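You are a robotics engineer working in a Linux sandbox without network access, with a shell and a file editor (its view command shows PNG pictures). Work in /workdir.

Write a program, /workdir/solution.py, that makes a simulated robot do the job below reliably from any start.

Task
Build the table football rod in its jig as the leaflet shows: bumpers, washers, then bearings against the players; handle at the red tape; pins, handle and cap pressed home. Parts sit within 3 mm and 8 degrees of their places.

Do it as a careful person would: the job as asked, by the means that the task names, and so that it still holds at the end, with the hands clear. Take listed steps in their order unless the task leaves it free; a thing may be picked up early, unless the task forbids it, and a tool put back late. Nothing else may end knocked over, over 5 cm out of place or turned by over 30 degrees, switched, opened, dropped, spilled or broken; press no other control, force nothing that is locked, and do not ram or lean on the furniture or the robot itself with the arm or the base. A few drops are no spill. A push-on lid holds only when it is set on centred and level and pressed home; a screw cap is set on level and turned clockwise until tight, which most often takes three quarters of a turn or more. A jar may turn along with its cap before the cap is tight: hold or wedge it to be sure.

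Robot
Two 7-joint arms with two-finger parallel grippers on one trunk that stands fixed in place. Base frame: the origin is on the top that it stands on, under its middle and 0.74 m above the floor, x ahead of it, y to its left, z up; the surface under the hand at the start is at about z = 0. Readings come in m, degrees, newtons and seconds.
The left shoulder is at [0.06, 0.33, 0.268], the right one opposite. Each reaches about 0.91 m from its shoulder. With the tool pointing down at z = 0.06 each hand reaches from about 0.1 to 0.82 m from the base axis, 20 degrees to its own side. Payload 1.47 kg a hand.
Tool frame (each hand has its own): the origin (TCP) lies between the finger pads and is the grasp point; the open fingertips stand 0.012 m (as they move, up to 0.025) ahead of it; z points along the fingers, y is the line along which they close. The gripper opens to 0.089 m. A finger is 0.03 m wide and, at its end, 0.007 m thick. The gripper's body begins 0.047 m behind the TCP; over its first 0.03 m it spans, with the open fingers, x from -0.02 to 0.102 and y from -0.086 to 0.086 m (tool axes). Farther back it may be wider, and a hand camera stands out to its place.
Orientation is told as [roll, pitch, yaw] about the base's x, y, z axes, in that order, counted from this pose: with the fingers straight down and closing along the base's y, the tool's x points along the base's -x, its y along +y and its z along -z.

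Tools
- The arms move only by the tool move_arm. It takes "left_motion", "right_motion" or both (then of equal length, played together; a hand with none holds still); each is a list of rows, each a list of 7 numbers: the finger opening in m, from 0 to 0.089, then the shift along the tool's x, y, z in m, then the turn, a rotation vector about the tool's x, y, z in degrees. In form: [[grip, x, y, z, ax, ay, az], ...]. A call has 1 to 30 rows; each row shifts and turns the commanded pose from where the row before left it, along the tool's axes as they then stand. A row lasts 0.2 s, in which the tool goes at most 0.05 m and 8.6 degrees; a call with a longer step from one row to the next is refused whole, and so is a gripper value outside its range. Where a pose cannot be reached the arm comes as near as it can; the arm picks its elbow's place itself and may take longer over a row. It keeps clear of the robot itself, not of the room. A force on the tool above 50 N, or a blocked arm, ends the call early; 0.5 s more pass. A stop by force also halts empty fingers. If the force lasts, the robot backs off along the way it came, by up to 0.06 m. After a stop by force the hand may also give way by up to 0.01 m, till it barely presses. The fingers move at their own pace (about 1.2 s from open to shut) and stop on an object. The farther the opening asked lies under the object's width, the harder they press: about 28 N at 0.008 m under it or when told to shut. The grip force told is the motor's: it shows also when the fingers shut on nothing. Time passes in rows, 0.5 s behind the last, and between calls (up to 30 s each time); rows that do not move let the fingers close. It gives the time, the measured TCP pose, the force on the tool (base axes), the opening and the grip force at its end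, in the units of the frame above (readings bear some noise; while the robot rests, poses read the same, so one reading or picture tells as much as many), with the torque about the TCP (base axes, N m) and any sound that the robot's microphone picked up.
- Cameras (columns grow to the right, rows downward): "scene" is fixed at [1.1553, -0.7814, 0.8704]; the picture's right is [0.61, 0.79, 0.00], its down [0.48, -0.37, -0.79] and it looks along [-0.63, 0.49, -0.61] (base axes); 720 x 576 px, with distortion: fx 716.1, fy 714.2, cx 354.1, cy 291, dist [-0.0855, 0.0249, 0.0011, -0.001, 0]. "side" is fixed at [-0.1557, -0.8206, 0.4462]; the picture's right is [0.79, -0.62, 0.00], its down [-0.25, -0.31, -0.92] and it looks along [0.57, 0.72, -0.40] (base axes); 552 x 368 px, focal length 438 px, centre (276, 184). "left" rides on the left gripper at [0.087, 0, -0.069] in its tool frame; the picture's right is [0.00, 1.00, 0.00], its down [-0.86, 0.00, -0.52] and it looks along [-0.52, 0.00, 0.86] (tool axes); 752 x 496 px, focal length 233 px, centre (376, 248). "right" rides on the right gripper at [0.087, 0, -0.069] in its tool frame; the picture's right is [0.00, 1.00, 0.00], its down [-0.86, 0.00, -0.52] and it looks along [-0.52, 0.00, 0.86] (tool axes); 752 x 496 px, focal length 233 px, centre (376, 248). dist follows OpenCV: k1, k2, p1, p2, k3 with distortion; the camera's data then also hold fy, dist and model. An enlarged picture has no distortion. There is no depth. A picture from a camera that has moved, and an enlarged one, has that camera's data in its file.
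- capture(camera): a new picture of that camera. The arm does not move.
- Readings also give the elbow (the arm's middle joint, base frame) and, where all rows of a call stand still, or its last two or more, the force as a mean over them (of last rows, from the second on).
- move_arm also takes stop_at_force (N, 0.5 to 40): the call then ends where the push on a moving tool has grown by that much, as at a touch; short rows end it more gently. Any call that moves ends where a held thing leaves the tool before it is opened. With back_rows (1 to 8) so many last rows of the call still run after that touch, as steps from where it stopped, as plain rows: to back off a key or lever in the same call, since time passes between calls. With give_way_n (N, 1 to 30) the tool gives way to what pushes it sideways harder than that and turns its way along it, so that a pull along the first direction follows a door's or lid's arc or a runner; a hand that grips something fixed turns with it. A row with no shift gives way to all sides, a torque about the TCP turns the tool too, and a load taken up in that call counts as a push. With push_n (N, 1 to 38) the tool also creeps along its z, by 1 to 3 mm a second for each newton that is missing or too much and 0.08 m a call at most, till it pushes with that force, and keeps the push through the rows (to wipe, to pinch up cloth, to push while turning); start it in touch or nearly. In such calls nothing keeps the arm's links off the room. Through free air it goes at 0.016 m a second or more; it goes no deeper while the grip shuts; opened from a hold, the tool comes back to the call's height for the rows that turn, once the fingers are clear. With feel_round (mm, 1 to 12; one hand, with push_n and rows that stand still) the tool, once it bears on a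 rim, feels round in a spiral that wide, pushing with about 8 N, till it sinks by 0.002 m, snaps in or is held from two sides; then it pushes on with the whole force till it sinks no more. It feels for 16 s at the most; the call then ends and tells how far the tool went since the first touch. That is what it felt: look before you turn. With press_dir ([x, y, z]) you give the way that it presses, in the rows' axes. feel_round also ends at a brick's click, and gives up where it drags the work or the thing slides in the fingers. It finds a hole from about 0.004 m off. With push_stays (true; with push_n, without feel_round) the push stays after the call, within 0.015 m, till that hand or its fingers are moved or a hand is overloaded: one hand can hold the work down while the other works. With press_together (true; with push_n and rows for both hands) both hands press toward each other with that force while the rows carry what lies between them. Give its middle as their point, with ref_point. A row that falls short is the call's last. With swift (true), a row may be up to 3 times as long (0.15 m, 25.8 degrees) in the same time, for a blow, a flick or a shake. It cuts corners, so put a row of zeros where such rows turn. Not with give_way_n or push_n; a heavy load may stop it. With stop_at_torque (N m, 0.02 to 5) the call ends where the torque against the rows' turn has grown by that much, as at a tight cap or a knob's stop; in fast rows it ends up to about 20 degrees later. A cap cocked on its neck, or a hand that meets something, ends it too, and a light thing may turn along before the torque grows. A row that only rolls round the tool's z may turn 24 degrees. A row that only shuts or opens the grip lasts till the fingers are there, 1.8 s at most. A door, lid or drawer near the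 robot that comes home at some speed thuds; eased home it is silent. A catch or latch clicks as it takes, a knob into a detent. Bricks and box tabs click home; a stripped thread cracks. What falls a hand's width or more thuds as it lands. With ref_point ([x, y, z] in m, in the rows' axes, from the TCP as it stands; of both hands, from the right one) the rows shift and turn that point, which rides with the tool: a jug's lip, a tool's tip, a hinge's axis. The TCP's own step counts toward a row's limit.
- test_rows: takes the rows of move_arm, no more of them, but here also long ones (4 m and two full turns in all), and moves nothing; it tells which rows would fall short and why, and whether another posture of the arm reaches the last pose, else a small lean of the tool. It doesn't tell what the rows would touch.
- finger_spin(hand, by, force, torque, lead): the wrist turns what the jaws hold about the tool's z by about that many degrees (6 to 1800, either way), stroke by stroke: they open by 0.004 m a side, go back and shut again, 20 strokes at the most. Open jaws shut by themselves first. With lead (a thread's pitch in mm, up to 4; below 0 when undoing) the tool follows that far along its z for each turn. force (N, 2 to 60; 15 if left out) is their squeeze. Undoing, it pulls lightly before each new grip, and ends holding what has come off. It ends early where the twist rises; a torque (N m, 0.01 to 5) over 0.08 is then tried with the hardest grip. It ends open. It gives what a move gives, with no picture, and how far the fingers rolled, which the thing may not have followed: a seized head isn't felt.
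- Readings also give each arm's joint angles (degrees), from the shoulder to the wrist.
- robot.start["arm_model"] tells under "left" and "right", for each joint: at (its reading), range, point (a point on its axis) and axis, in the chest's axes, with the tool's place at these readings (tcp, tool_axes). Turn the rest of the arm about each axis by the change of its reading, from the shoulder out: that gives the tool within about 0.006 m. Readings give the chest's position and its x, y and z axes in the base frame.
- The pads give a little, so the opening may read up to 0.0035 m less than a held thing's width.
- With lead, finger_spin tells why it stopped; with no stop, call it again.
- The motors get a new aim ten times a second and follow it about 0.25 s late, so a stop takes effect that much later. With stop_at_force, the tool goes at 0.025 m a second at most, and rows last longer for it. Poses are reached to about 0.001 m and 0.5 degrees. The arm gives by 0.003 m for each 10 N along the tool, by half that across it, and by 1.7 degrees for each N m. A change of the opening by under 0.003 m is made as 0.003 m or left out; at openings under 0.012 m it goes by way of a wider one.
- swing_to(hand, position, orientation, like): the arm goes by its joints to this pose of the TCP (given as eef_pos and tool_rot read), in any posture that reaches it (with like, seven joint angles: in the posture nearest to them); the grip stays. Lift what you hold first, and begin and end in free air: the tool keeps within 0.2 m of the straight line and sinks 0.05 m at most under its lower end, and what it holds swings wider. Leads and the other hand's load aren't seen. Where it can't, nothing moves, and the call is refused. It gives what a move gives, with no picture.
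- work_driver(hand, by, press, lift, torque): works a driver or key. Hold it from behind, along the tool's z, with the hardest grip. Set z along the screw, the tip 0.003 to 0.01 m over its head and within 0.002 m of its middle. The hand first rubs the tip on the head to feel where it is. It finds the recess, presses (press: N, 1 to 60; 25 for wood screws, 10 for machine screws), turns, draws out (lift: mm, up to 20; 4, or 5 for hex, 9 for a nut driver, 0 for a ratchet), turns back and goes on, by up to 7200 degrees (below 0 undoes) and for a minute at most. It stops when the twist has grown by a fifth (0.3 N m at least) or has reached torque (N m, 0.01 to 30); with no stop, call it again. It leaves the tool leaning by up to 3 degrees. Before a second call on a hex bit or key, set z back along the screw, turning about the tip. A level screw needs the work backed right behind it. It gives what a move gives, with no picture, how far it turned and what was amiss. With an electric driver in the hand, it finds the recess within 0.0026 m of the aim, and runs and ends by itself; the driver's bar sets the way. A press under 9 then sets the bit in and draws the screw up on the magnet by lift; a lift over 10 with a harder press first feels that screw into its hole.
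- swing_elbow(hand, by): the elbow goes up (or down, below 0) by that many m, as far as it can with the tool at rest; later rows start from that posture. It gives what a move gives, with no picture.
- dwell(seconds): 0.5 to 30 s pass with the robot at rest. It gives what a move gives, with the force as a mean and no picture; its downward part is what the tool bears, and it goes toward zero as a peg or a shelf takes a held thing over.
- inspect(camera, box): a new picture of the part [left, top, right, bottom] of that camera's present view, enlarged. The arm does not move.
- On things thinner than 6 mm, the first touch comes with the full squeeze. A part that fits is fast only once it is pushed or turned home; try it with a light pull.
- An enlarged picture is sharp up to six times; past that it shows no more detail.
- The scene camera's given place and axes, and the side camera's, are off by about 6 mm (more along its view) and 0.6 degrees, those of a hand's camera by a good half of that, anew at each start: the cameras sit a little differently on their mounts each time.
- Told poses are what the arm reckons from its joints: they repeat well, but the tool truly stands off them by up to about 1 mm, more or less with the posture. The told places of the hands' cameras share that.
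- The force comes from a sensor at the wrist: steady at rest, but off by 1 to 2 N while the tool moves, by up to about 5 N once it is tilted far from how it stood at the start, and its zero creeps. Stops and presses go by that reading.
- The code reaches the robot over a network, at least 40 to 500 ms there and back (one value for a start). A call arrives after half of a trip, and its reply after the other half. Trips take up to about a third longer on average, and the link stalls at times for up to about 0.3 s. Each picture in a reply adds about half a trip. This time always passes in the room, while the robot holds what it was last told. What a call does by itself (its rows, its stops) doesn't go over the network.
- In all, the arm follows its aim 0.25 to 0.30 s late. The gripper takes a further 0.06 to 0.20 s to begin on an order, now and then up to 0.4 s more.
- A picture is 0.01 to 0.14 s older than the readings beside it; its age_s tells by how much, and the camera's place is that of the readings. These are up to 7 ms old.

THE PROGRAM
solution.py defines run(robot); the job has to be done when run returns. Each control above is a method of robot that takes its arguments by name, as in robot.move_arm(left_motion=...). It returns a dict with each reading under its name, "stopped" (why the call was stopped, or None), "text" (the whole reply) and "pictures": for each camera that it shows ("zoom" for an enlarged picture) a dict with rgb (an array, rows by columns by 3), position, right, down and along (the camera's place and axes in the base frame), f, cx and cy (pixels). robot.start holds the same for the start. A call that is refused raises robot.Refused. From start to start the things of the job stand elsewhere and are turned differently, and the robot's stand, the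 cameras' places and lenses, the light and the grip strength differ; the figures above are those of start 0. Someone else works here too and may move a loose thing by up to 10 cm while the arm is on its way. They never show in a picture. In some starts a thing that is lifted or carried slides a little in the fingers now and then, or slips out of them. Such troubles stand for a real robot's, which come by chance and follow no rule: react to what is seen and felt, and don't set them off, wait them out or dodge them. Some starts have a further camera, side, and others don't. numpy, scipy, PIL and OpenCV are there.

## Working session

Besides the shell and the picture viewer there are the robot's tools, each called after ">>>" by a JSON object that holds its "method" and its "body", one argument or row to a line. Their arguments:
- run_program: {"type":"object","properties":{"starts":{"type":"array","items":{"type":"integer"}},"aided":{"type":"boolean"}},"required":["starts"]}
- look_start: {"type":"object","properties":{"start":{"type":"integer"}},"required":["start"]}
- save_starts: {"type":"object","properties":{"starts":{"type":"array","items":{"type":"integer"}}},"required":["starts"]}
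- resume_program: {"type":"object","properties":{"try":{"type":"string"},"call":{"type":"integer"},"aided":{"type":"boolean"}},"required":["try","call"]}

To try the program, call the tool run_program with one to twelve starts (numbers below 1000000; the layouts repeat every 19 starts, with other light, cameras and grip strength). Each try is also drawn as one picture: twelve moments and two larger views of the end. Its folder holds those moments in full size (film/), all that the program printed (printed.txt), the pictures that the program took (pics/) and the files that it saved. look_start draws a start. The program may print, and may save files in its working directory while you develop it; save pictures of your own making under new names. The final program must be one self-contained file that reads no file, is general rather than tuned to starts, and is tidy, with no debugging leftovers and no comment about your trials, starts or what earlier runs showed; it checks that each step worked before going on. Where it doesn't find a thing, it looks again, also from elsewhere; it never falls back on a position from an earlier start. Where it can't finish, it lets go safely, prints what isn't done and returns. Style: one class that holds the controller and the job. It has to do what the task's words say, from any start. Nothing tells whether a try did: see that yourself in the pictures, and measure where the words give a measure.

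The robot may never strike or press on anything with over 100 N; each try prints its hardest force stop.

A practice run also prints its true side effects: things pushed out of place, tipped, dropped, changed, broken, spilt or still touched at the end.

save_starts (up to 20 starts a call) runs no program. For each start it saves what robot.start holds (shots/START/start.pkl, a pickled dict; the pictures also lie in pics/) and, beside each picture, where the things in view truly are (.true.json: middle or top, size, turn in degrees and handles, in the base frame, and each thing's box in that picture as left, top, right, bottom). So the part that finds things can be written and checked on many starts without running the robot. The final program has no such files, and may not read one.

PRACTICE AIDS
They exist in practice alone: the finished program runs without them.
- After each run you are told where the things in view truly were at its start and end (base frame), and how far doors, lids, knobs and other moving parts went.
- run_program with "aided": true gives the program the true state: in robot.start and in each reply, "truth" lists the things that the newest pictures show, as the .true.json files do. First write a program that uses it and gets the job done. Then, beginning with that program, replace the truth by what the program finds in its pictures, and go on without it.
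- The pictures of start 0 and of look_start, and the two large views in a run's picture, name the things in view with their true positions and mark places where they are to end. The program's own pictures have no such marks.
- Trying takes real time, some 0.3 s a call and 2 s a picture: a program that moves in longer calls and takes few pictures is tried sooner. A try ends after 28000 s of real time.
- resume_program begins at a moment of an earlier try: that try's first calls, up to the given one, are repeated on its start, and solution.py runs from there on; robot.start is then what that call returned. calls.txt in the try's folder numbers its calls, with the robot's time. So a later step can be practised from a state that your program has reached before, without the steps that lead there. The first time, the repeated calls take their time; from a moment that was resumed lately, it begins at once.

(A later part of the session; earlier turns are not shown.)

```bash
        steps = [(f"player {index + 1}", self.fit_player, index) for index in range(3)]
        steps += [("room for the rod", self.clear_line), ("rod", self.lay_rod)]
        steps += [(f"chest {index + 1}", self.fit_chest, index) for index in range(3)]
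        steps += [(f"pin {index + 1}", self.fit_pin, index) for index in range(3)]
        steps += [(f"{kind} at the {name} end", self.fit_on_end, kind, end) for kind in ("bumper", "washer", "bearing")
                  for name, end in (("handle", -1), ("cap", 1))]
        return steps + [("cap", self.fit_on_end, "cap", 1), ("handle", self.fit_on_end, "handle", -1)]

    def insist(self, name, step, *arguments):
        """Does a step, and does it again where its check fails or its part gets lost."""
        for _ in range(6):
            try:
                if step(*arguments):
                    return
            except Lost as lost:
                self.let_go()
                self.find_again(lost.args[0])
        raise Trouble(f"{name} did not pass its check")

    def let_go(self):
        """Sets down what the hands hold and lifts them clear."""
        for hand in HANDS:
            if self.held[hand]:
                self.shift(hand, -Z * spot(self.pose(hand))[2], step=0.005, stop_at_force=3.0)
        for hand in HANDS:
            if self.held[hand] or spot(self.pose(hand))[2] < 0.12:
                self.release(hand, min(MAX_OPENING, self.width(hand) + 0.014))

    def build(self):
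        steps = self.steps()
        try:
            self.take_stock()
            while steps:
                self.insist(*steps[0])
                steps.pop(0)
        except (Trouble, Lost, self.robot.Refused) as trouble:
            print(f"Stopped: {trouble}. Not done: " + ", ".join(step[0] for step in steps))
            self.let_go()
        for hand in HANDS:
            self.park(hand)
E
python3 - <<'E'
s=open('/workdir/src/b_shapes.py').read()
s=s.replace('''FINGER_EDGE = 0.015
''','''THREAD = {"bumper": 0.026, "washer": 0.02, "bearing": 0.03, "cap": 0.016, "handle": 0.07}
FINGER_EDGE = 0.015
FINGERTIP = ((-0.015, 0.004), (-0.011, 0.0), (0.011, 0.0), (0.015, 0.004))
PRESS = 34.0
PECKS = ((0, 0), (1.3, 0), (-1.3, 0), (0, 1.3), (0, -1.3), (2.6, 0), (-2.6, 0), (1.3, 1.3), (-1.3, -1.3), (1.3, -1.3),
         (-1.3, 1.3))
''')
open('/workdir/src/b_shapes.py','w').write(s)
s=open('/workdir/src/a_head.py').read()
s=s.replace('from types import','from itertools import product\nfrom types import')
open('/workdir/src/a_head.py','w').write(s)
E
cat > dev_a.py <<'E'
# dev: records pictures, fits and steps
_mv,_fit=make_view,fit
REC=SimpleNamespace(n=0,b=None,quiet=0)
def make_view(picture,pose,hidden,hand=None):
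    v=_mv(picture,pose,hidden,hand); v.rgb=picture['rgb']; return v
def fit(views,kind,pose,spread,scenery=(),axes=np.eye(3),reach=0.003):
    p,m=_fit(views,kind,pose,spread,scenery,axes,reach)
    if not REC.quiet and kind!='screw':
        d=inverse(frame(spot(pose),axes))@p@inverse(pose)@frame(spot(pose),axes)
        REC.b.robot.log('   fit',kind,'v%s'%[v.n for v in views],'m%.2f'%m,(spot(p)*1e3).round(1).tolist(),'h%.1f'%heading(axis(p,0)),'d',(spot(d)*1e3).round(1).tolist(),Rotation.from_matrix(d[:3,:3]).as_rotvec(degrees=True).round(1).tolist())
        for v in views: pickle.dump((v.n,kind,pose,p,m,spread,[(a,b.colour,b.corners,b.solid) for a,b in scenery] if 0 else None),open('fits.pkl','ab'))
    return p,m
class Dev(RodBuilder):
    def enlarge(s,hand,box):
        REC.b=s; v=RodBuilder.enlarge(s,hand,box); s.count=v.n=getattr(s,'count',0)+1
        pickle.dump(dict(rgb=cv2.imencode('.png',v.rgb)[1],f=v.f,centre=v.centre,pose=v.pose,hand=hand,tool=s.pose(hand),width=s.width(hand),things=[(t.name,t.kind,t.pose) for t in s.things],held={h:x and (x[0].name,x[1]) for h,x in s.held.items()}),open('v%03d.pkl'%v.n,'wb'))
        s.robot.log('   pic',v.n); return v
    def detect(s,views,kind,count,skip=()):
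        REC.quiet=1; r=RodBuilder.detect(s,views,kind,count,skip); REC.quiet=0
        s.robot.log('  DETECT',kind,[((spot(p)*1e3).round().astype(int).tolist(),round(heading(axis(p,0)))) for p in r]); return r
    def plan(s,thing,*a,**k):
        p=RodBuilder.plan(s,thing,*a,**k); g=thing.pose@p.way.pose
        s.robot.log('  PLAN',thing.name,p.hand,'direct' if p.direct else 'via %s'%(spot(p.goal)*1e3).round(),'%.2f'%p.mark,'w%.0f dem%.2f'%(p.way.width*1e3,p.way.demerit)); return p
    def insist(s,name,step,*a):
        REC.b=s; dump(s,'ck_'+name.replace(' ','_'))
        if name==getattr(s,'until',None): raise SystemExit
        def logged(*a):
            try: r=step(*a)
            except Lost as e: s.robot.log('STEP',name,'LOST'); print(name,'LOST'); raise
            s.robot.log('STEP',name,r)
            if not r: print(name,'again')
            return r
        RodBuilder.insist(s,name,logged,*a)
def fresh(robot,until=None):
    b=Dev(Proxy(robot,robot.start)); REC.b=b; b.until=until
    try: b.build()
    except SystemExit: pass
    dump(b,'end')
def again(robot,run,name,until=None):
    b=restore(Dev,robot,glob.glob(f'/workdir/runs/{run}*/ck_{name}.pkl')[0]); REC.b=b; b.until=until; b.take_stock=lambda:None
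    steps=b.steps(); names=[s[0].replace(' ','_') for s in steps]; b.steps=lambda: steps[names.index(name):]
    try: b.build()
    except SystemExit: pass
import glob
E
python3 - <<'E'
s=open('/workdir/dev.py').read()
s=s.replace("if k!='robot'}","if k!='robot' and not callable(v)}")
open('/workdir/dev.py','w').write(s)
E
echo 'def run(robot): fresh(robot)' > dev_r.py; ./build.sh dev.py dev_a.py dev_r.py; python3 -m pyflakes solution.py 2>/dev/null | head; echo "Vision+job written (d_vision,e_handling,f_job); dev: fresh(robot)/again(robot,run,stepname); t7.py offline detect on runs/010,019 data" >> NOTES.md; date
```

```text
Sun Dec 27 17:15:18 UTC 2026
```

>>> {"method": "run_program", "body": {
  "starts": [0]
}}

```text
start 0: the program crashed; ended at 741 s after 515 calls; force stops 0; side effects: none; picture: runs/020_start0/film.png
truly, at the start (base frame, m): football player middle [0.297, 0.191, 0.013], turned -80.0 degrees; player chest middle [0.409, -0.06, 0.007], turned 160.0 degrees; football player middle [0.39, 0.269, 0.013], turned -92.0 degrees; player chest middle [0.125, 0.084, 0.007], turned 155.0 degrees; football player middle [0.366, 0.362, 0.013], turned -84.0 degrees; player chest middle [0.454, -0.184, 0.007], turned 79.0 degrees; player rod middle [0.188, -0.07, 0.022], turned 90.0 degrees; rod bumper middle [0.405, -0.27, 0.019], turned 90.0 degrees; rod bumper middle [0.473, -0.27, 0.019], turned 90.0 degrees; rod washer middle [0.405, -0.318, 0.021], turned 90.0 degrees; rod washer middle [0.473, -0.318, 0.021], turned 90.0 degrees; rod bearing middle [0.405, -0.366, 0.025], turned -126.0 degrees; rod bearing middle [0.473, -0.366, 0.025], turned -126.0 degrees; end cap middle [0.473, -0.439, 0.017], turned -90.0 degrees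; push pin middle [0.572, -0.318, 0.004], turned 173.0 degrees; push pin middle [0.611, -0.364, 0.004], turned 61.0 degrees
truly, at the end (base frame, m): football player middle [0.296, -0.07, 0.043], turned -90.0 degrees; player chest middle [0.31, -0.071, 0.053], turned -90.0 degrees; football player middle [0.297, -0.241, 0.043], turned -90.0 degrees; player chest middle [0.31, 0.1, 0.053], turned 90.0 degrees; football player middle [0.296, 0.1, 0.043], turned -90.0 degrees; player chest middle [0.31, -0.26, 0.053], turned -90.0 degrees; player rod middle [0.31, -0.071, 0.046], turned 0.0 degrees; rod bumper middle [0.405, -0.27, 0.019], turned 90.0 degrees; rod bumper middle [0.473, -0.27, 0.019], turned 90.0 degrees; rod washer middle [0.405, -0.318, 0.021], turned 90.0 degrees; rod washer middle [0.473, -0.318, 0.021], turned 90.0 degrees; rod bearing middle [0.405, -0.366, 0.025], turned -126.0 degrees; rod bearing middle [0.473, -0.366, 0.025], turned -126.0 degrees; end cap middle [0.473, -0.439, 0.017], turned -90.0 degrees; push pin middle [0.572, -0.318, 0.004], turned 173.0 degrees; push pin middle [0.308, -0.235, 0.057], turned 63.0 degrees
rod again
chest 1 again
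Traceback (most recent call last):
  File "solution.py", line 1547, in build
    self.insist(*steps[0])
    ~~~~~~~~~~~^^^^^^^^^^^
  File "solution.py", line 1616, in insist
    RodBuilder.insist(s,name,logged,*a)
    ~~~~~~~~~~~~~~~~~^^^^^^^^^^^^^^^^^^
  File "solution.py", line 1526, in insist
    if step(*arguments):
       ~~~~^^^^^^^^^^^^
  File "solution.py", line 1611, in logged
    try: r=step(*a)
           ~~~~^^^^
  File "solution.py", line 1391, in fit_pin
    self.find_again(pin)
    ~~~~~~~~~~~~~~~^^^^^
  File "solution.py", line 1006, in find_again
    raise Trouble(f"the {thing.kind} was not found again")
          ^^^^^^^
NameError: name 'Trouble' is not defined

During handling of the above exception, another exception occurred:

Traceback (most recent call last):
  File "solution.py", line 1628, in run
    def run(robot): fresh(robot)
                    ~~~~~^^^^^^^
  File "solution.py", line 1619, in fresh
    try: b.build()
         ~~~~~~~^^
  File "solution.py", line 1549, in build
    except (Trouble, Lost, self.robot.Refused) as trouble:
            ^^^^^^^
NameError: name 'Trouble' is not defined
```

```bash
cd /workdir && grep -n "class " src/*.py; head -8 src/c_motion.py; wc -l solution.py; grep -E "STEP|PLAN|DETECT|fit |CHECKPOINT" runs/020_start0/log.txt | cut -c1-190 | head -120
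```

```text
src/c_motion.py:2:class Lost(Exception):
src/c_motion.py:6:class RodBuilder:

class Lost(Exception):
    """A thing has left the fingers. Its argument is that thing."""


class RodBuilder:
    """Drives the robot and does the job. Lengths are in m, angles in degrees, forces in N."""

1628 solution.py
  DETECT jig [([305, -71, 0], 0)]
  DETECT leaflet [([515, -56, 0], 1)]
  DETECT tray [([440, -387, 0], 0)]
  DETECT rod [([189, -69, 22], 90)]
  DETECT player [([310, 194, 0], 10), ([379, 364, 0], 6), ([404, 269, 0], -2)]
  DETECT chest [([124, 85, 0], 65), ([454, -183, 0], 169), ([409, -60, 0], -110)]
  DETECT pin block [([410, -142, 0], 0)]
  DETECT rest [([188, 221, 0], 0), ([188, -359, 0], -1)]
  DETECT dish [([463, 468, 0], 1)]
  DETECT bearing [([472, -365, 26], 90), ([404, -365, 26], -90)]
  DETECT handle [([404, -457, 21], -90)]
  DETECT bumper [([473, -269, 19], -90), ([405, -269, 19], -90)]
  DETECT washer [([472, -318, 20], -90), ([405, -318, 20], -90)]
  DETECT cap [([472, -438, 17], -90)]
  DETECT pin [([531, -375, 6], 80), ([584, -319, 6], 173), ([603, -376, 6], 61)]
CHECKPOINT ck_player_1 45
  PLAN player 1 left direct 0.92 w40 dem0.00
  PLAN player 2 left direct 0.95 w40 dem0.00
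  PLAN player 3 left direct 0.95 w40 dem0.00
   fit player v[21] m0.80 [404.4, 268.6, 0.0] h-2.3 d [0.6, -0.3, 0.0] [0.0, 0.0, 0.0]
   fit player v[22] m0.60 [311.0, -238.6, 80.1] h-0.7 d [-0.4, -0.6, -0.1] [-0.1, 0.2, 0.4]
   fit player v[22] m0.61 [310.2, -238.6, 79.5] h-0.7 d [-1.1, -0.6, 0.5] [-0.1, -0.1, 0.4]
   fit player v[23] m0.74 [310.2, -239.4, 30.0] h0.1 d [0.3, -0.0, 0.0] [-0.1, -0.1, 0.1]
STEP player 1 True
CHECKPOINT ck_player_2 72
  PLAN player 1 right direct 0.95 w40 dem0.00
  PLAN player 2 left direct 0.95 w40 dem0.00
   fit player v[24] m0.69 [311.0, 193.4, 0.0] h10.4 d [-0.5, 0.4, 0.0] [0.0, 0.0, 0.2]
   fit player v[25] m0.63 [310.4, -69.0, 79.5] h0.2 d [0.2, 0.3, 0.3] [0.1, 0.3, 0.1]
   fit player v[25] m0.63 [310.4, -69.0, 79.4] h0.2 d [0.3, 0.3, 0.4] [0.1, 0.4, 0.1]
   fit player v[26] m0.63 [309.4, -69.4, 29.9] h0.5 d [-0.7, 0.0, -0.1] [-0.0, 0.4, 0.5]
STEP player 2 True
CHECKPOINT ck_player_3 118
  PLAN player 2 left direct 0.95 w40 dem0.00
   fit player v[27] m0.80 [379.5, 363.7, 0.0] h5.7 d [0.5, -0.5, 0.0] [0.0, 0.0, 0.0]
   fit player v[28] m0.71 [309.4, 100.8, 80.3] h-0.1 d [-0.4, -0.4, -0.3] [-0.1, -0.1, 0.0]
   fit player v[28] m0.71 [309.2, 100.8, 80.2] h-0.1 d [-0.5, -0.4, 1.3] [-0.1, -0.2, 0.0]
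   fit player v[29] m0.74 [310.3, 100.7, 30.0] h0.0 d [-0.1, 0.2, -0.0] [-0.1, -0.3, 0.1]
STEP player 3 True
CHECKPOINT ck_room_for_the_rod 144
STEP room for the rod True
CHECKPOINT ck_rod 144
   fit markings v[30, 31, 32] m0.86 [188.2, -69.4, 22.0] h89.9 d [-0.4, 0.4, -0.0] [2.7, -0.0, 0.0]
   fit markings v[30, 31, 32] m0.86 [188.2, -69.4, 22.0] h89.9 d [3.6, 0.4, -0.0] [2.7, -0.0, 0.0]
   fit markings v[30, 31, 32] m0.36 [188.2, -66.0, 22.0] h89.9 d [-1.0, 0.3, -0.0] [-2.4, 0.0, -0.0]
   fit markings v[30, 31, 32] m0.84 [188.4, -69.4, 22.0] h89.9 d [-0.4, 0.2, -0.0] [19.9, -0.0, -0.0]
   fit markings v[30, 31, 32] m0.84 [188.4, -69.4, 22.0] h89.9 d [3.6, 0.2, -0.0] [19.9, -0.0, -0.0]
   fit markings v[30, 31, 32] m0.31 [188.7, -64.6, 22.0] h89.8 d [0.4, -0.1, -0.0] [9.2, -0.0, -0.1]
   fit markings v[30, 31, 32] m0.86 [188.0, -69.4, 22.0] h89.9 d [-0.4, 0.6, -0.0] [-14.8, 0.0, 0.0]
   fit markings v[30, 31, 32] m0.86 [188.0, -69.4, 22.0] h89.9 d [3.5, 0.6, -0.0] [-14.7, 0.0, 0.0]
   fit markings v[30, 31, 32] m0.32 [188.0, -66.0, 22.0] h89.9 d [-1.1, 0.5, 0.0] [-12.7, 0.0, 0.0]
   fit player v[33] m0.70 [309.8, 100.9, 30.0] h-0.0 d [-0.5, 0.1, -0.0] [-0.0, -0.1, -0.1]
   fit player v[34] m0.69 [309.6, -69.2, 29.9] h-0.1 d [0.2, 0.1, -0.0] [-0.0, -0.2, -0.6]
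   fit player v[35] m0.69 [309.7, -239.8, 30.0] h-0.0 d [-0.5, -0.4, -0.0] [0.0, -0.1, -0.1]
   fit markings v[33, 34, 35] m0.69 [309.7, -69.3, 46.0] h90.0 d [0.1, 0.0, 0.0] [-6.8, -0.0, -0.0]
   fit markings v[33, 34, 35] m0.31 [309.7, -73.3, 46.0] h90.0 d [0.1, 0.0, -0.0] [-10.5, 0.0, -0.0]
   fit markings v[33, 34, 35] m0.36 [309.7, -67.8, 46.0] h90.0 d [-2.5, 0.0, 0.0] [-8.6, -0.0, 0.0]
   fit markings v[33, 34, 35] m0.70 [309.7, -69.3, 46.0] h90.0 d [0.0, -0.0, 0.0] [12.4, 0.0, -0.0]
   fit markings v[33, 34, 35] m0.30 [309.7, -73.4, 46.0] h90.0 d [-0.1, -0.0, 0.0] [8.7, -0.0, -0.0]
   fit markings v[33, 34, 35] m0.30 [309.7, -67.4, 46.0] h90.0 d [-2.0, -0.0, 0.0] [9.0, 0.0, 0.0]
   fit markings v[33, 34, 35] m0.69 [309.6, -69.3, 46.0] h90.0 d [0.0, 0.1, 0.0] [-26.0, -0.0, -0.0]
   fit markings v[33, 34, 35] m0.23 [309.6, -73.6, 46.0] h90.0 d [-0.3, 0.0, -0.0] [-12.9, -0.0, 0.0]
   fit markings v[33, 34, 35] m0.24 [309.6, -66.7, 46.0] h90.0 d [-1.4, 0.1, -0.0] [-20.8, 0.0, -0.0]
STEP rod False
   fit player v[36] m0.70 [309.9, 100.7, 29.9] h-0.0 d [0.1, -0.2, -0.0] [0.0, -0.1, -0.0]
   fit player v[37] m0.69 [309.5, -69.0, 29.9] h-0.2 d [-0.1, 0.2, -0.0] [-0.0, -0.1, -0.0]
   fit player v[38] m0.69 [309.7, -239.7, 30.0] h-0.0 d [-0.1, 0.1, -0.0] [-0.0, -0.1, 0.0]
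   fit markings v[36, 37, 38] m0.74 [309.7, -69.6, 46.0] h90.0 d [-0.2, -0.0, 0.0] [0.2, -0.0, -0.0]
   fit markings v[36, 37, 38] m0.32 [309.7, -73.4, 46.0] h90.0 d [-0.0, 0.0, 0.0] [-6.2, 0.0, -0.0]
   fit markings v[36, 37, 38] m0.31 [309.7, -65.1, 46.0] h90.0 d [0.3, 0.0, -0.0] [-5.8, 0.0, -0.0]
   fit markings v[36, 37, 38] m0.74 [309.8, -69.6, 46.0] h90.0 d [-0.2, -0.1, 0.0] [19.4, 0.0, -0.0]
   fit markings v[36, 37, 38] m0.32 [309.7, -73.8, 46.0] h90.0 d [-0.4, -0.0, 0.0] [12.8, -0.0, -0.0]
   fit markings v[36, 37, 38] m0.29 [309.7, -65.1, 46.0] h90.0 d [0.3, -0.0, 0.0] [13.1, -0.0, -0.0]
   fit markings v[36, 37, 38] m0.74 [309.6, -69.6, 46.0] h90.0 d [-0.2, 0.1, 0.0] [-19.1, -0.0, -0.0]
   fit markings v[36, 37, 38] m0.31 [309.6, -73.4, 46.0] h90.0 d [-0.0, 0.1, -0.0] [-25.2, 0.0, -0.0]
   fit markings v[36, 37, 38] m0.41 [309.6, -68.0, 46.0] h90.0 d [-2.6, 0.0, -0.0] [-16.1, 0.0, -0.0]
STEP rod True
CHECKPOINT ck_chest_1 245
  PLAN chest 1 left direct 0.53 w30 dem0.00
  PLAN chest 2 left direct 1.20 w30 dem0.00
  PLAN chest 3 left direct 0.56 w30 dem0.00
   fit chest v[39] m0.86 [454.5, -183.3, -0.0] h168.9 d [-0.7, -0.3, 0.0] [0.0, 0.0, -0.1]
   fit chest v[40] m0.83 [309.1, -239.5, 95.5] h-0.3 d [-0.1, -0.8, -0.0] [-0.2, 0.3, -0.0]
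   fit chest v[40] m0.83 [309.1, -239.5, 95.4] h-0.3 d [-0.2, -0.8, 0.1] [-0.2, 0.3, -0.0]
   fit chest v[41] m0.55 [306.5, -240.3, 46.4] h0.2 d [-1.5, -0.6, 0.4] [-0.2, 0.2, 0.2]
STEP chest 1 False
  PLAN chest 1 left direct 0.24 w30 dem0.00
  PLAN chest 2 left direct 0.45 w30 dem0.00
  PLAN chest 3 left direct 0.24 w30 dem0.00
   fit chest v[42] m0.54 [306.3, -240.5, 46.4] h0.6 d [-1.7, -0.2, 0.0] [-0.0, 0.0, 0.4]
  PLAN chest 1 left direct 0.24 w30 dem0.00
  PLAN chest 2 left direct 0.45 w30 dem0.00
  PLAN chest 3 left direct 0.24 w30 dem0.00
   fit chest v[43] m0.86 [310.4, -239.5, 46.4] h-0.1 d [-0.4, -0.6, 0.0] [-0.0, 0.0, -0.7]
   fit chest v[44] m0.83 [309.8, -239.4, 95.5] h0.0 d [-0.1, -0.8, 0.3] [-0.2, 0.6, 0.2]
   fit chest v[44] m0.81 [309.3, -239.4, 95.0] h0.0 d [-0.5, -0.7, -0.7] [-0.2, 0.5, 0.2]
   fit chest v[45] m0.85 [310.3, -239.6, 46.1] h0.1 d [-0.7, -0.0, 0.1] [0.1, -0.3, 0.2]
STEP chest 1 True
CHECKPOINT ck_chest_2 329
  PLAN chest 1 left direct 0.53 w30 dem0.00
  PLAN chest 3 left direct 0.56 w30 dem0.00
   fit chest v[46] m0.85 [409.5, -60.1, 0.0] h-110.5 d [-0.0, 0.7, 0.0] [0.0, 0.0, -0.1]
   fit chest v[47] m0.85 [310.6, -68.9, 95.0] h-0.1 d [0.5, -0.5, 0.4] [-0.1, -0.2, -0.1]
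   fit chest v[47] m0.85 [310.6, -68.9, 95.0] h-0.1 d [0.6, -0.5, -1.1] [-0.1, -0.1, -0.1]
   fit chest v[48] m0.87 [309.8, -69.6, 46.0] h-0.2 d [0.2, 0.0, 0.0] [0.1, -0.2, -0.1]
STEP chest 2 True
CHECKPOINT ck_chest_3 353
  PLAN chest 1 left direct 0.53 w30 dem0.00
   fit chest v[49] m0.89 [125.5, 84.6, 0.0] h65.5 d [-0.2, 0.2, 0.0] [0.0, 0.0, 0.2]
   fit chest v[50] m0.85 [309.8, 100.7, 96.4] h0.1 d [-0.1, -0.5, -0.1] [-0.1, -0.0, -0.0]
   fit chest v[50] m0.85 [309.8, 100.7, 96.4] h0.1 d [-0.1, -0.5, -0.1] [-0.1, -0.0, -0.0]
   fit chest v[51] m0.86 [310.1, 100.7, 46.0] h0.1 d [0.3, 0.3, 0.0] [0.0, -0.1, 0.2]
STEP chest 3 True
CHECKPOINT ck_pin_1 380
  PLAN pin 1 right direct 0.66 w12 dem0.05
  PLAN pin 2 right via [152.   7.   7.] 0.68 w8 dem0.39
  PLAN pin 3 right direct 0.77 w12 dem0.05
   fit pin v[52] m0.79 [603.8, -376.7, 6.5] h61.5 d [-0.6, 0.3, 0.0] [-0.0, -0.0, 0.2]
   fit pin v[53] m0.70 [310.2, -239.3, 132.7] h102.5 d [0.4, 0.1, 0.7] [-0.0, 0.5, -0.1]
   fit pin v[53] m0.84 [310.8, -241.5, 137.8] h105.1 d [-0.4, 0.1, -1.4] [0.0, -1.2, -0.0]
```

```bash
cd /workdir && ls && wc -l src/*.py dev*.py
```

```text
__pycache__
build.sh
cal0_0.npy
cal0_1.npy
dev.py
dev_a.py
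dev_collect.py
dev_r.py
kin.py
lg.sh
lib0.py
mont.py
off.py
pics
runs
shots
solution.py
src
start0
t1.py
t2.py
t3.py
t4.py
t5.py
t6.py
t7.py
t8.py
tr.py
v.py
  137 src/a_head.py
  154 src/b_shapes.py
  227 src/b_sight.py
  309 src/c_motion.py
  222 src/d_vision.py
  150 src/e_handling.py
  354 src/f_job.py
   30 dev.py
   44 dev_a.py
   37 dev_collect.py
    1 dev_r.py
 1665 total
```

```bash
cd /workdir && cat src/a_head.py src/b_shapes.py
```

```text
"""Builds the table football rod in its jig with two arms and their hand cameras."""

from itertools import product
from types import SimpleNamespace

import cv2
import numpy as np
from scipy.optimize import least_squares
from scipy.spatial import ConvexHull
from scipy.spatial.transform import Rotation

HANDS = ("left", "right")
SIDE = {"left": 1.0, "right": -1.0}
OTHER = {"left": "right", "right": "left"}
X, Y, Z = np.eye(3)
MM = 0.001
MAX_OPENING = 0.089


def unit(vector):
    return np.asarray(vector, float) / np.linalg.norm(vector)


def turn(axis, degrees):
    return Rotation.from_rotvec(np.multiply.outer(degrees, unit(axis)), degrees=True).as_matrix()


def heading(vector):
    return np.degrees(np.arctan2(vector[..., 1], vector[..., 0]))


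def wrap(degrees, period=360.0):
    return (degrees + period / 2) % period - period / 2


def attitude(yaw, pitch=0.0, roll=0.0):
    """Tool axes as columns. A positive pitch raises the camera's side of the hand."""
    return turn(Z, yaw) @ turn(Y, pitch) @ turn(X, roll) @ np.diag([-1.0, 1.0, -1.0])


def frame(position=(0.0, 0.0, 0.0), axes=np.eye(3)):
    """A pose, or a stack of them, as 4 by 4 matrices."""
    position = np.asarray(position, float)
    pose = np.zeros(np.broadcast_shapes(position.shape[:-1], axes.shape[:-2]) + (4, 4))
    pose[..., :3, :3], pose[..., :3, 3], pose[..., 3, 3] = axes, position, 1.0
    return pose


def spot(pose):
    return pose[..., :3, 3]


def axis(pose, index):
    return pose[..., :3, index]


def placed(pose, points):
    """Points of a frame, told in the frame that its pose is told in."""
    return np.asarray(points, float) @ np.swapaxes(pose[..., :3, :3], -1, -2) + (
        spot(pose)[..., None, :] if pose.ndim > 2 else spot(pose))


def inverse(pose):
    return np.linalg.inv(pose)


def shifted(pose, offset):
    return frame(offset) @ pose


def turned_about(pose, point, degrees, direction=Z):
    return frame(point, turn(direction, degrees)) @ shifted(pose, -np.asarray(point))


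def level_axes(pose):
    return turn(Z, heading(axis(pose, 0)))


def angle_between(first, second):
    return float(np.degrees(np.linalg.norm(Rotation.from_matrix(first[:3, :3].T @ second[:3, :3]).as_rotvec())))


def tip_reach(opening):
    """How far the fingertips stand ahead of the TCP at this opening."""
    return float(np.interp(opening, [0.0, 0.016, 0.032, 0.045, 0.06, 0.089],
                           [0.0241, 0.0249, 0.0246, 0.0235, 0.021, 0.0122]))


def lattice(low, high, spacing):
    """Points on the faces of a box."""
    lines = [np.linspace(a, b, int(np.ceil(abs(b - a) / spacing)) + 1) for a, b in zip(low, high)]
    points = np.stack(np.meshgrid(*lines), -1).reshape(-1, 3)
    return points[(np.isclose(points, low) | np.isclose(points, high)).any(1)]


def hand_cloud(opening):
    """Points on the gripper in the tool frame, and the room that each of them needs."""
    half, tip = opening / 2 / MM, tip_reach(opening) / MM
    finger = [((-11, half, tip - 4), (11, half + 7, tip), 5, 0),
              ((-15, half, tip - 34), (15, half + 7, tip - 4), 8, 0),
              ((-9, half + 7, tip - 42), (9, half + 13.5, tip - 8), 9, 0),
              ((-14, half + 4, tip - 58), (14, half + 22, tip - 42), 14, 2),
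              ((-16, 10, -47), (16, 52 + half * 0.6, tip - 58), 20, 3),
              ((-22, 10, -77), (30, 66 + half * 0.45, -47), 26, 4),
              ((30, 12, -100), (102, 46, -50), 25, 4),
              ((-43, 12, -150), (43, 45, -64), 29, 4)]
    points = [lattice(low, high, spacing) for low, high, spacing, _ in finger]
    room = np.concatenate([np.full(len(part), row[3]) for part, row in zip(points, finger)])
    points = np.concatenate(points)
    return np.concatenate([points, points * [1, -1, 1]]) * MM, np.tile(room, 2) * MM


def project(view, points):
    local = (np.asarray(points, float) - spot(view.pose)) @ view.pose[:3, :3]
    return view.centre + view.f * local[..., :2] / np.maximum(local[..., 2:], 1e-4)


def sight(view, pixels):
    flat = (np.asarray(pixels, float) - view.centre) / view.f
    return np.concatenate([flat, np.ones_like(flat[..., :1])], -1) @ view.pose[:3, :3].T


def on_plane(view, pixels, origin, normal=Z):
    """Where the lines of sight meet a plane."""
    rays, eye = sight(view, pixels), spot(view.pose)
    return eye + rays * (((origin - eye) @ normal) / (rays @ normal))[..., None]


def twist(values):
    """The pose that a shift and a rotation vector stand for."""
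    return frame(values[:3], Rotation.from_rotvec(values[3:]).as_matrix())


def told_pose(picture):
    axes = np.column_stack([picture["right"], picture["down"], picture["along"]])
    return frame(picture["position"], Rotation.from_matrix(axes).as_matrix())


def piece(colour, corners, solid=True):
    """A convex piece of a drawing, from its corners in mm. Markings are not solid."""
    corners = np.array(corners, float) * MM
    return SimpleNamespace(colour=colour, corners=corners, solid=solid, low=corners.min(0), high=corners.max(0),
                           planes=np.unique(ConvexHull(corners).equations.round(7), axis=0))


def block(colour, x, y, z, solid=True):
    x, y, z = [(-side, side) if np.isscalar(side) else side for side in (x, y, z)]
    return piece(colour, [(a, b, c) for a in x for b in y for c in z], solid)


def gap_to(pose, part, point):
    """From the box round a piece to a point, in the piece's axes."""
    local = (point - spot(pose)) @ pose[:3, :3]
    return local - np.clip(local, part.low, part.high)


def circle(radius, count=28):
    angles = np.linspace(0.0, 2 * np.pi, count, endpoint=False)
    return radius * np.column_stack([np.cos(angles), np.sin(angles)])


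def turned(colour, profile, z=0.0, y=0.0, solid=True):
    """A piece that is round about x, from pairs of x and radius."""
    return piece(colour, [(x, y + a, z + b) for x, radius in profile for a, b in circle(radius)], solid)


def dot(colour, x, y, z, radius):
    return piece(colour, [(x + a, y + b, z + c) for a, b in circle(radius, 20) for c in (-0.1, 0.1)], False)


def jaws(profile):
    """The two halves of a V block, from pairs of x and z."""
    return [piece("yellow", [(sign * x, y, z) for x, z in profile for y in (-19.8, 19.8)]) for sign in (-1, 1)]


def extent(kind):
    """The middle of a thing in its own frame, and the radius round it."""
    corners = np.concatenate([part.corners for part in DRAWINGS[kind]])
    middle = (corners.min(0) + corners.max(0)) / 2
    return middle, float(np.linalg.norm(corners - middle, axis=1).max())


# The kit. Players and chests have their origin under the pin hole and x toward the head; round parts
# have x along their axis, toward the pin's point and toward the mouth of the cap and of the handle.
STATIONS = (-170, 0, 170)
SCREWS = np.array([(x, y, 12.0) for x in (-62.0, 38.0) for y in (-85.0, 85.0)]) * MM
NESTS = [(kind, x, y, wide, long) for x in (-34, 34)
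         for kind, y, wide, long in (("bumper", 117, 17, 15), ("washer", 69, 18.5, 6.5), ("bearing", 21, 23.5, 18))]
NESTS += [("cap", 34, -52, 15, 15), ("handle", -34, -85, 19, 64)]
MARKINGS = [turned("red", [(-365, 8.1), (-345, 8.1)], solid=False)] + [dot("black", x, 0, 8, 2.6) for x in STATIONS]
DRAWINGS = {
    "player": [block("yellow", 20, 15, (0, 6.5)), *jaws([(4.6, 6.5), (4.6, 9.3), (10.2, 15), (20, 15), (20, 6.5)]),
               dot("black", 0, 0, 6.5, 2.8), block("white", (-35.4, -20.7), 12.5, (8, 23.6)),
               block("yellow", (-58.8, -35.4), 8.4, (11, 20)), block("black", (-72.3, -58.8), 10.6, (9.5, 22)),
               turned("skin", [(24, 6), (30, 10), (37.6, 10.2)], 15.5),
               turned("hair", [(37.6, 10.5), (42.5, 9), (46.2, 4)], 15.5)],
    "chest": [*jaws([(4.6, 8), (4.6, 5.6), (10.2, 0), (19.8, 0), (19.8, 8)]), block("yellow", 19.8, 14.8, (8, 13.7)),
              dot("black", 0, 0, 13.7, 2.9), block("white", 18.8, (8, 12), (13.6, 13.8), False),
              block("white", 18.8, (-12, -8), (13.6, 13.8), False)],
    "pin": [turned("black", [(-4, 6), (4, 6)]), turned("steel", [(4, 2.1), (31.5, 2.1), (32.7, 1.2)])],
    "bumper": [turned("black", [(-11, 13), (11, 13)])],
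    "washer": [turned("white", [(-2.5, 14.5), (2.5, 14.5)])],
    "bearing": [turned("blue", [(-14, 19.6), (-10.8, 19.6)]), turned("blue", [(-10.8, 14), (10.8, 14)]),
                turned("blue", [(10.8, 19.6), (14, 19.6)])],
    "cap": [turned("grey", [(-11, 11.1), (11, 11.1)])],
    "handle": [turned("black", [(-60, 14.8), (60, 14.8)])],
    "rod": [turned("steel", [(x, 7.9), (x + 110, 7.9)]) for x in range(-440, 440, 110)] + MARKINGS,
    "markings": MARKINGS,
    "rest": [block("wood", 15, 25, (0, 14))] + [block("wood", x, 10, (14, 26)) for x in ((-15, -9), (9, 15))],
    "jig": [block("wood", (-73, 60), 215, (0, 12))]
           + [block("wood", 24, (y - 19, y + 19), (12, 30)) for y in STATIONS]
           + [block("wood", (51, 59), (y - 10, y + 10), (12, 47)) for y in STATIONS],
    "screw": [dot("screw", 0, 0, 0, 4)],
    "tray": [block("wood", 66, 142, (0, 6))]
            + [block("wood", (x - wide, x + wide), (y - long, y + long), (6, 11)) for _, x, y, wide, long in NESTS],
    "pin block": [block("wood", 14, 60, (0, 25))],
    "dish": [block("white", 35, 35, (0, 25)), block("white", 12, 12, (25, 38))],
    "leaflet": [piece("white", [(x, y, z) for x, z in ((0, 0), (148, 264), (148, 0)) for y in (-210, 210)])],
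}
COLOURS = {"table": (112, 74, 68), "wood": (187, 152, 95), "yellow": (215, 180, 45), "white": (225, 225, 225),
           "black": (24, 21, 21), "blue": (50, 90, 170), "grey": (130, 130, 133), "steel": (150, 145, 145),
           "screw": (150, 150, 155), "skin": (225, 175, 140), "hair": (55, 38, 32), "red": (200, 40, 35)}

# How many of each there are, the mark of a sure match, and the patch that gives one away: its colours,
# its size and its place on the thing (mm).
KIT = {kind: SimpleNamespace(count=count, sure=sure, colours=colours.split(), size=size, patch=patch)
       for kind, count, sure, colours, size, patch in (
           ("jig", 1, 0.4, "wood", (133, 430), (-6.5, 0, 12)),
           ("leaflet", 1, 0.5, "white", (30, 400), (15, 0, 20)),
           ("tray", 1, 0.4, "wood", (132, 284), (0, 0, 6)),
           ("rod", 1, 0.4, "red", (14, 18), (-355, 0, 0)),
           ("player", 3, 0.36, "yellow wood", (34, 34), (0, 0, 10)),
           ("chest", 3, 0.36, "yellow wood white", (38, 38), (0, 0, 10)),
           ("pin block", 1, 0.4, "wood", (28, 120), (0, 0, 25)),
           ("rest", 2, 0.45, "wood", (30, 50), (0, 0, 14)),
           ("dish", 1, 0.25, "white grey", (66, 66), (0, 0, 20)),
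           ("bearing", 2, 0.45, "blue", (28, 28), (0, 0, 0)),
           ("handle", 1, 0.5, "black", (110, 110), (0, 0, 0)),
           ("bumper", 2, 0.6, "black", (22, 22), (0, 0, 0)),
           ("washer", 2, 0.55, "white", (14, 14), (0, 0, 0)),
           ("cap", 1, 0.42, "grey", (18, 18), (0, 0, 0)),
           ("pin", 3, 0.58, "black", (9, 9), (0, 0, 0)))}
FIXTURES = ("jig", "leaflet", "tray", "pin block", "rest", "dish")
IN_TRAY = ("bumper", "washer", "bearing", "cap", "handle")

# For the larger things, the turns that are tried (to either side, and their step) and the shifts (m).
SWEEPS = {"jig": (12.0, 1.5, 0.02), "leaflet": (9.0, 3.0, 0.08), "tray": (12.0, 2.0, 0.02), "rod": (6.0, 0.5, 0.006),
          "pin block": (12.0, 4.0, 0.012), "rest": (6.0, 6.0, 0.01), "dish": (45.0, 10.0, 0.01),
          "handle": (180.0, 10.0, 0.02)}

# How the parts lie when they are the right way up.
LIES = {kind: frame() for kind in KIT}
LIES.update({kind: frame(Z * DRAWINGS[kind][0].high[2]) for kind in IN_TRAY},
            pin=frame(Z * 0.0065, turn(Y, 8.0)), rod=frame(Z * 0.022, turn(Z, 90.0)))

# Ways to take a part that lies with its x level: the closing line's turn from its y, its width there,
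# the height of the gripped spot, how far the tips pass it, the least height of the tips over the
# table (all mm), the hand's pitches, how far off the pad's middle the spot may be, and a demerit.
# A part sits exactly in the jaws only in the way without demerit; the others serve to fetch it out.
LEANS = (0, -15, 15, -30, 30)
GRIPS = {
    "player": [(0, 40, 10, 7, 1.5, LEANS, 0, 0.0)],
    "chest": [(0, 30, 12, 3.2, 8.8, (0,), 0, 0.0), (0, 40, 5, 4, 1, LEANS, 8, 0.1), (90, 40, 7, 5, 1, LEANS, 8, 0.1)],
    "pin": [(0, 12, 0, 5, 0.8, (-8, 0, -15), 0, 0.0), (0, 12, 0, 3.5, 0.8, LEANS, 8, 0.1),
            (25, 12, 0, 4, 0.8, LEANS, 8, 0.2), (-25, 12, 0, 4, 0.8, LEANS, 8, 0.2),
            (90, 8.4, 4.4, 1.8, 8.8, (0, -10, 10, -20, 20), 9, 0.3)],
    "bumper": [(0, 26, 0, 6, 1.5, LEANS, 0, 0.0)],
    "washer": [(0, 29, 0, 7, 1.5, LEANS, 0, 0.0)],
    "bearing": [(0, 39, 0, 9, 1.5, LEANS, 0, 0.0)],
    "cap": [(0, 22, 0, 5, 1.5, LEANS, 0, 0.0)],
    "handle": [(0, 30, 0, 7, 1.5, LEANS, 0, 0.0)],
}
SQUEEZE = {"bumper": 0.003}
HOVER = 0.05

FAIR = 0.2

# Places in the jig and on the rod (m): heights over the table, and distances from the rod's middle.
PLAYER_FLOOR, ROD_HEIGHT, CHEST_TOP = 0.030, 0.046, 0.060
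ROD_END = 0.440
SEATS = {"bumper": 0.201, "washer": 0.2145, "bearing": 0.231, "cap": 0.433, "handle": 0.425}
THREAD = {"bumper": 0.026, "washer": 0.02, "bearing": 0.03, "cap": 0.016, "handle": 0.07}
FINGER_EDGE = 0.015
FINGERTIP = ((-0.015, 0.004), (-0.011, 0.0), (0.011, 0.0), (0.015, 0.004))
PRESS = 34.0
PECKS = ((0, 0), (1.3, 0), (-1.3, 0), (0, 1.3), (0, -1.3), (2.6, 0), (-2.6, 0), (1.3, 1.3), (-1.3, -1.3), (1.3, -1.3),
         (-1.3, 1.3))

# Where the hands stand to look over the table: how far ahead, how far to their sides, and their pitch.
STANDS = ((0.42, 0.25, 12.0), (0.28, 0.18, 0.0))
OTHER_STANDS = ((0.34, 0.14, 12.0), (0.42, 0.42, 12.0), (0.26, 0.34, 0.0))
```

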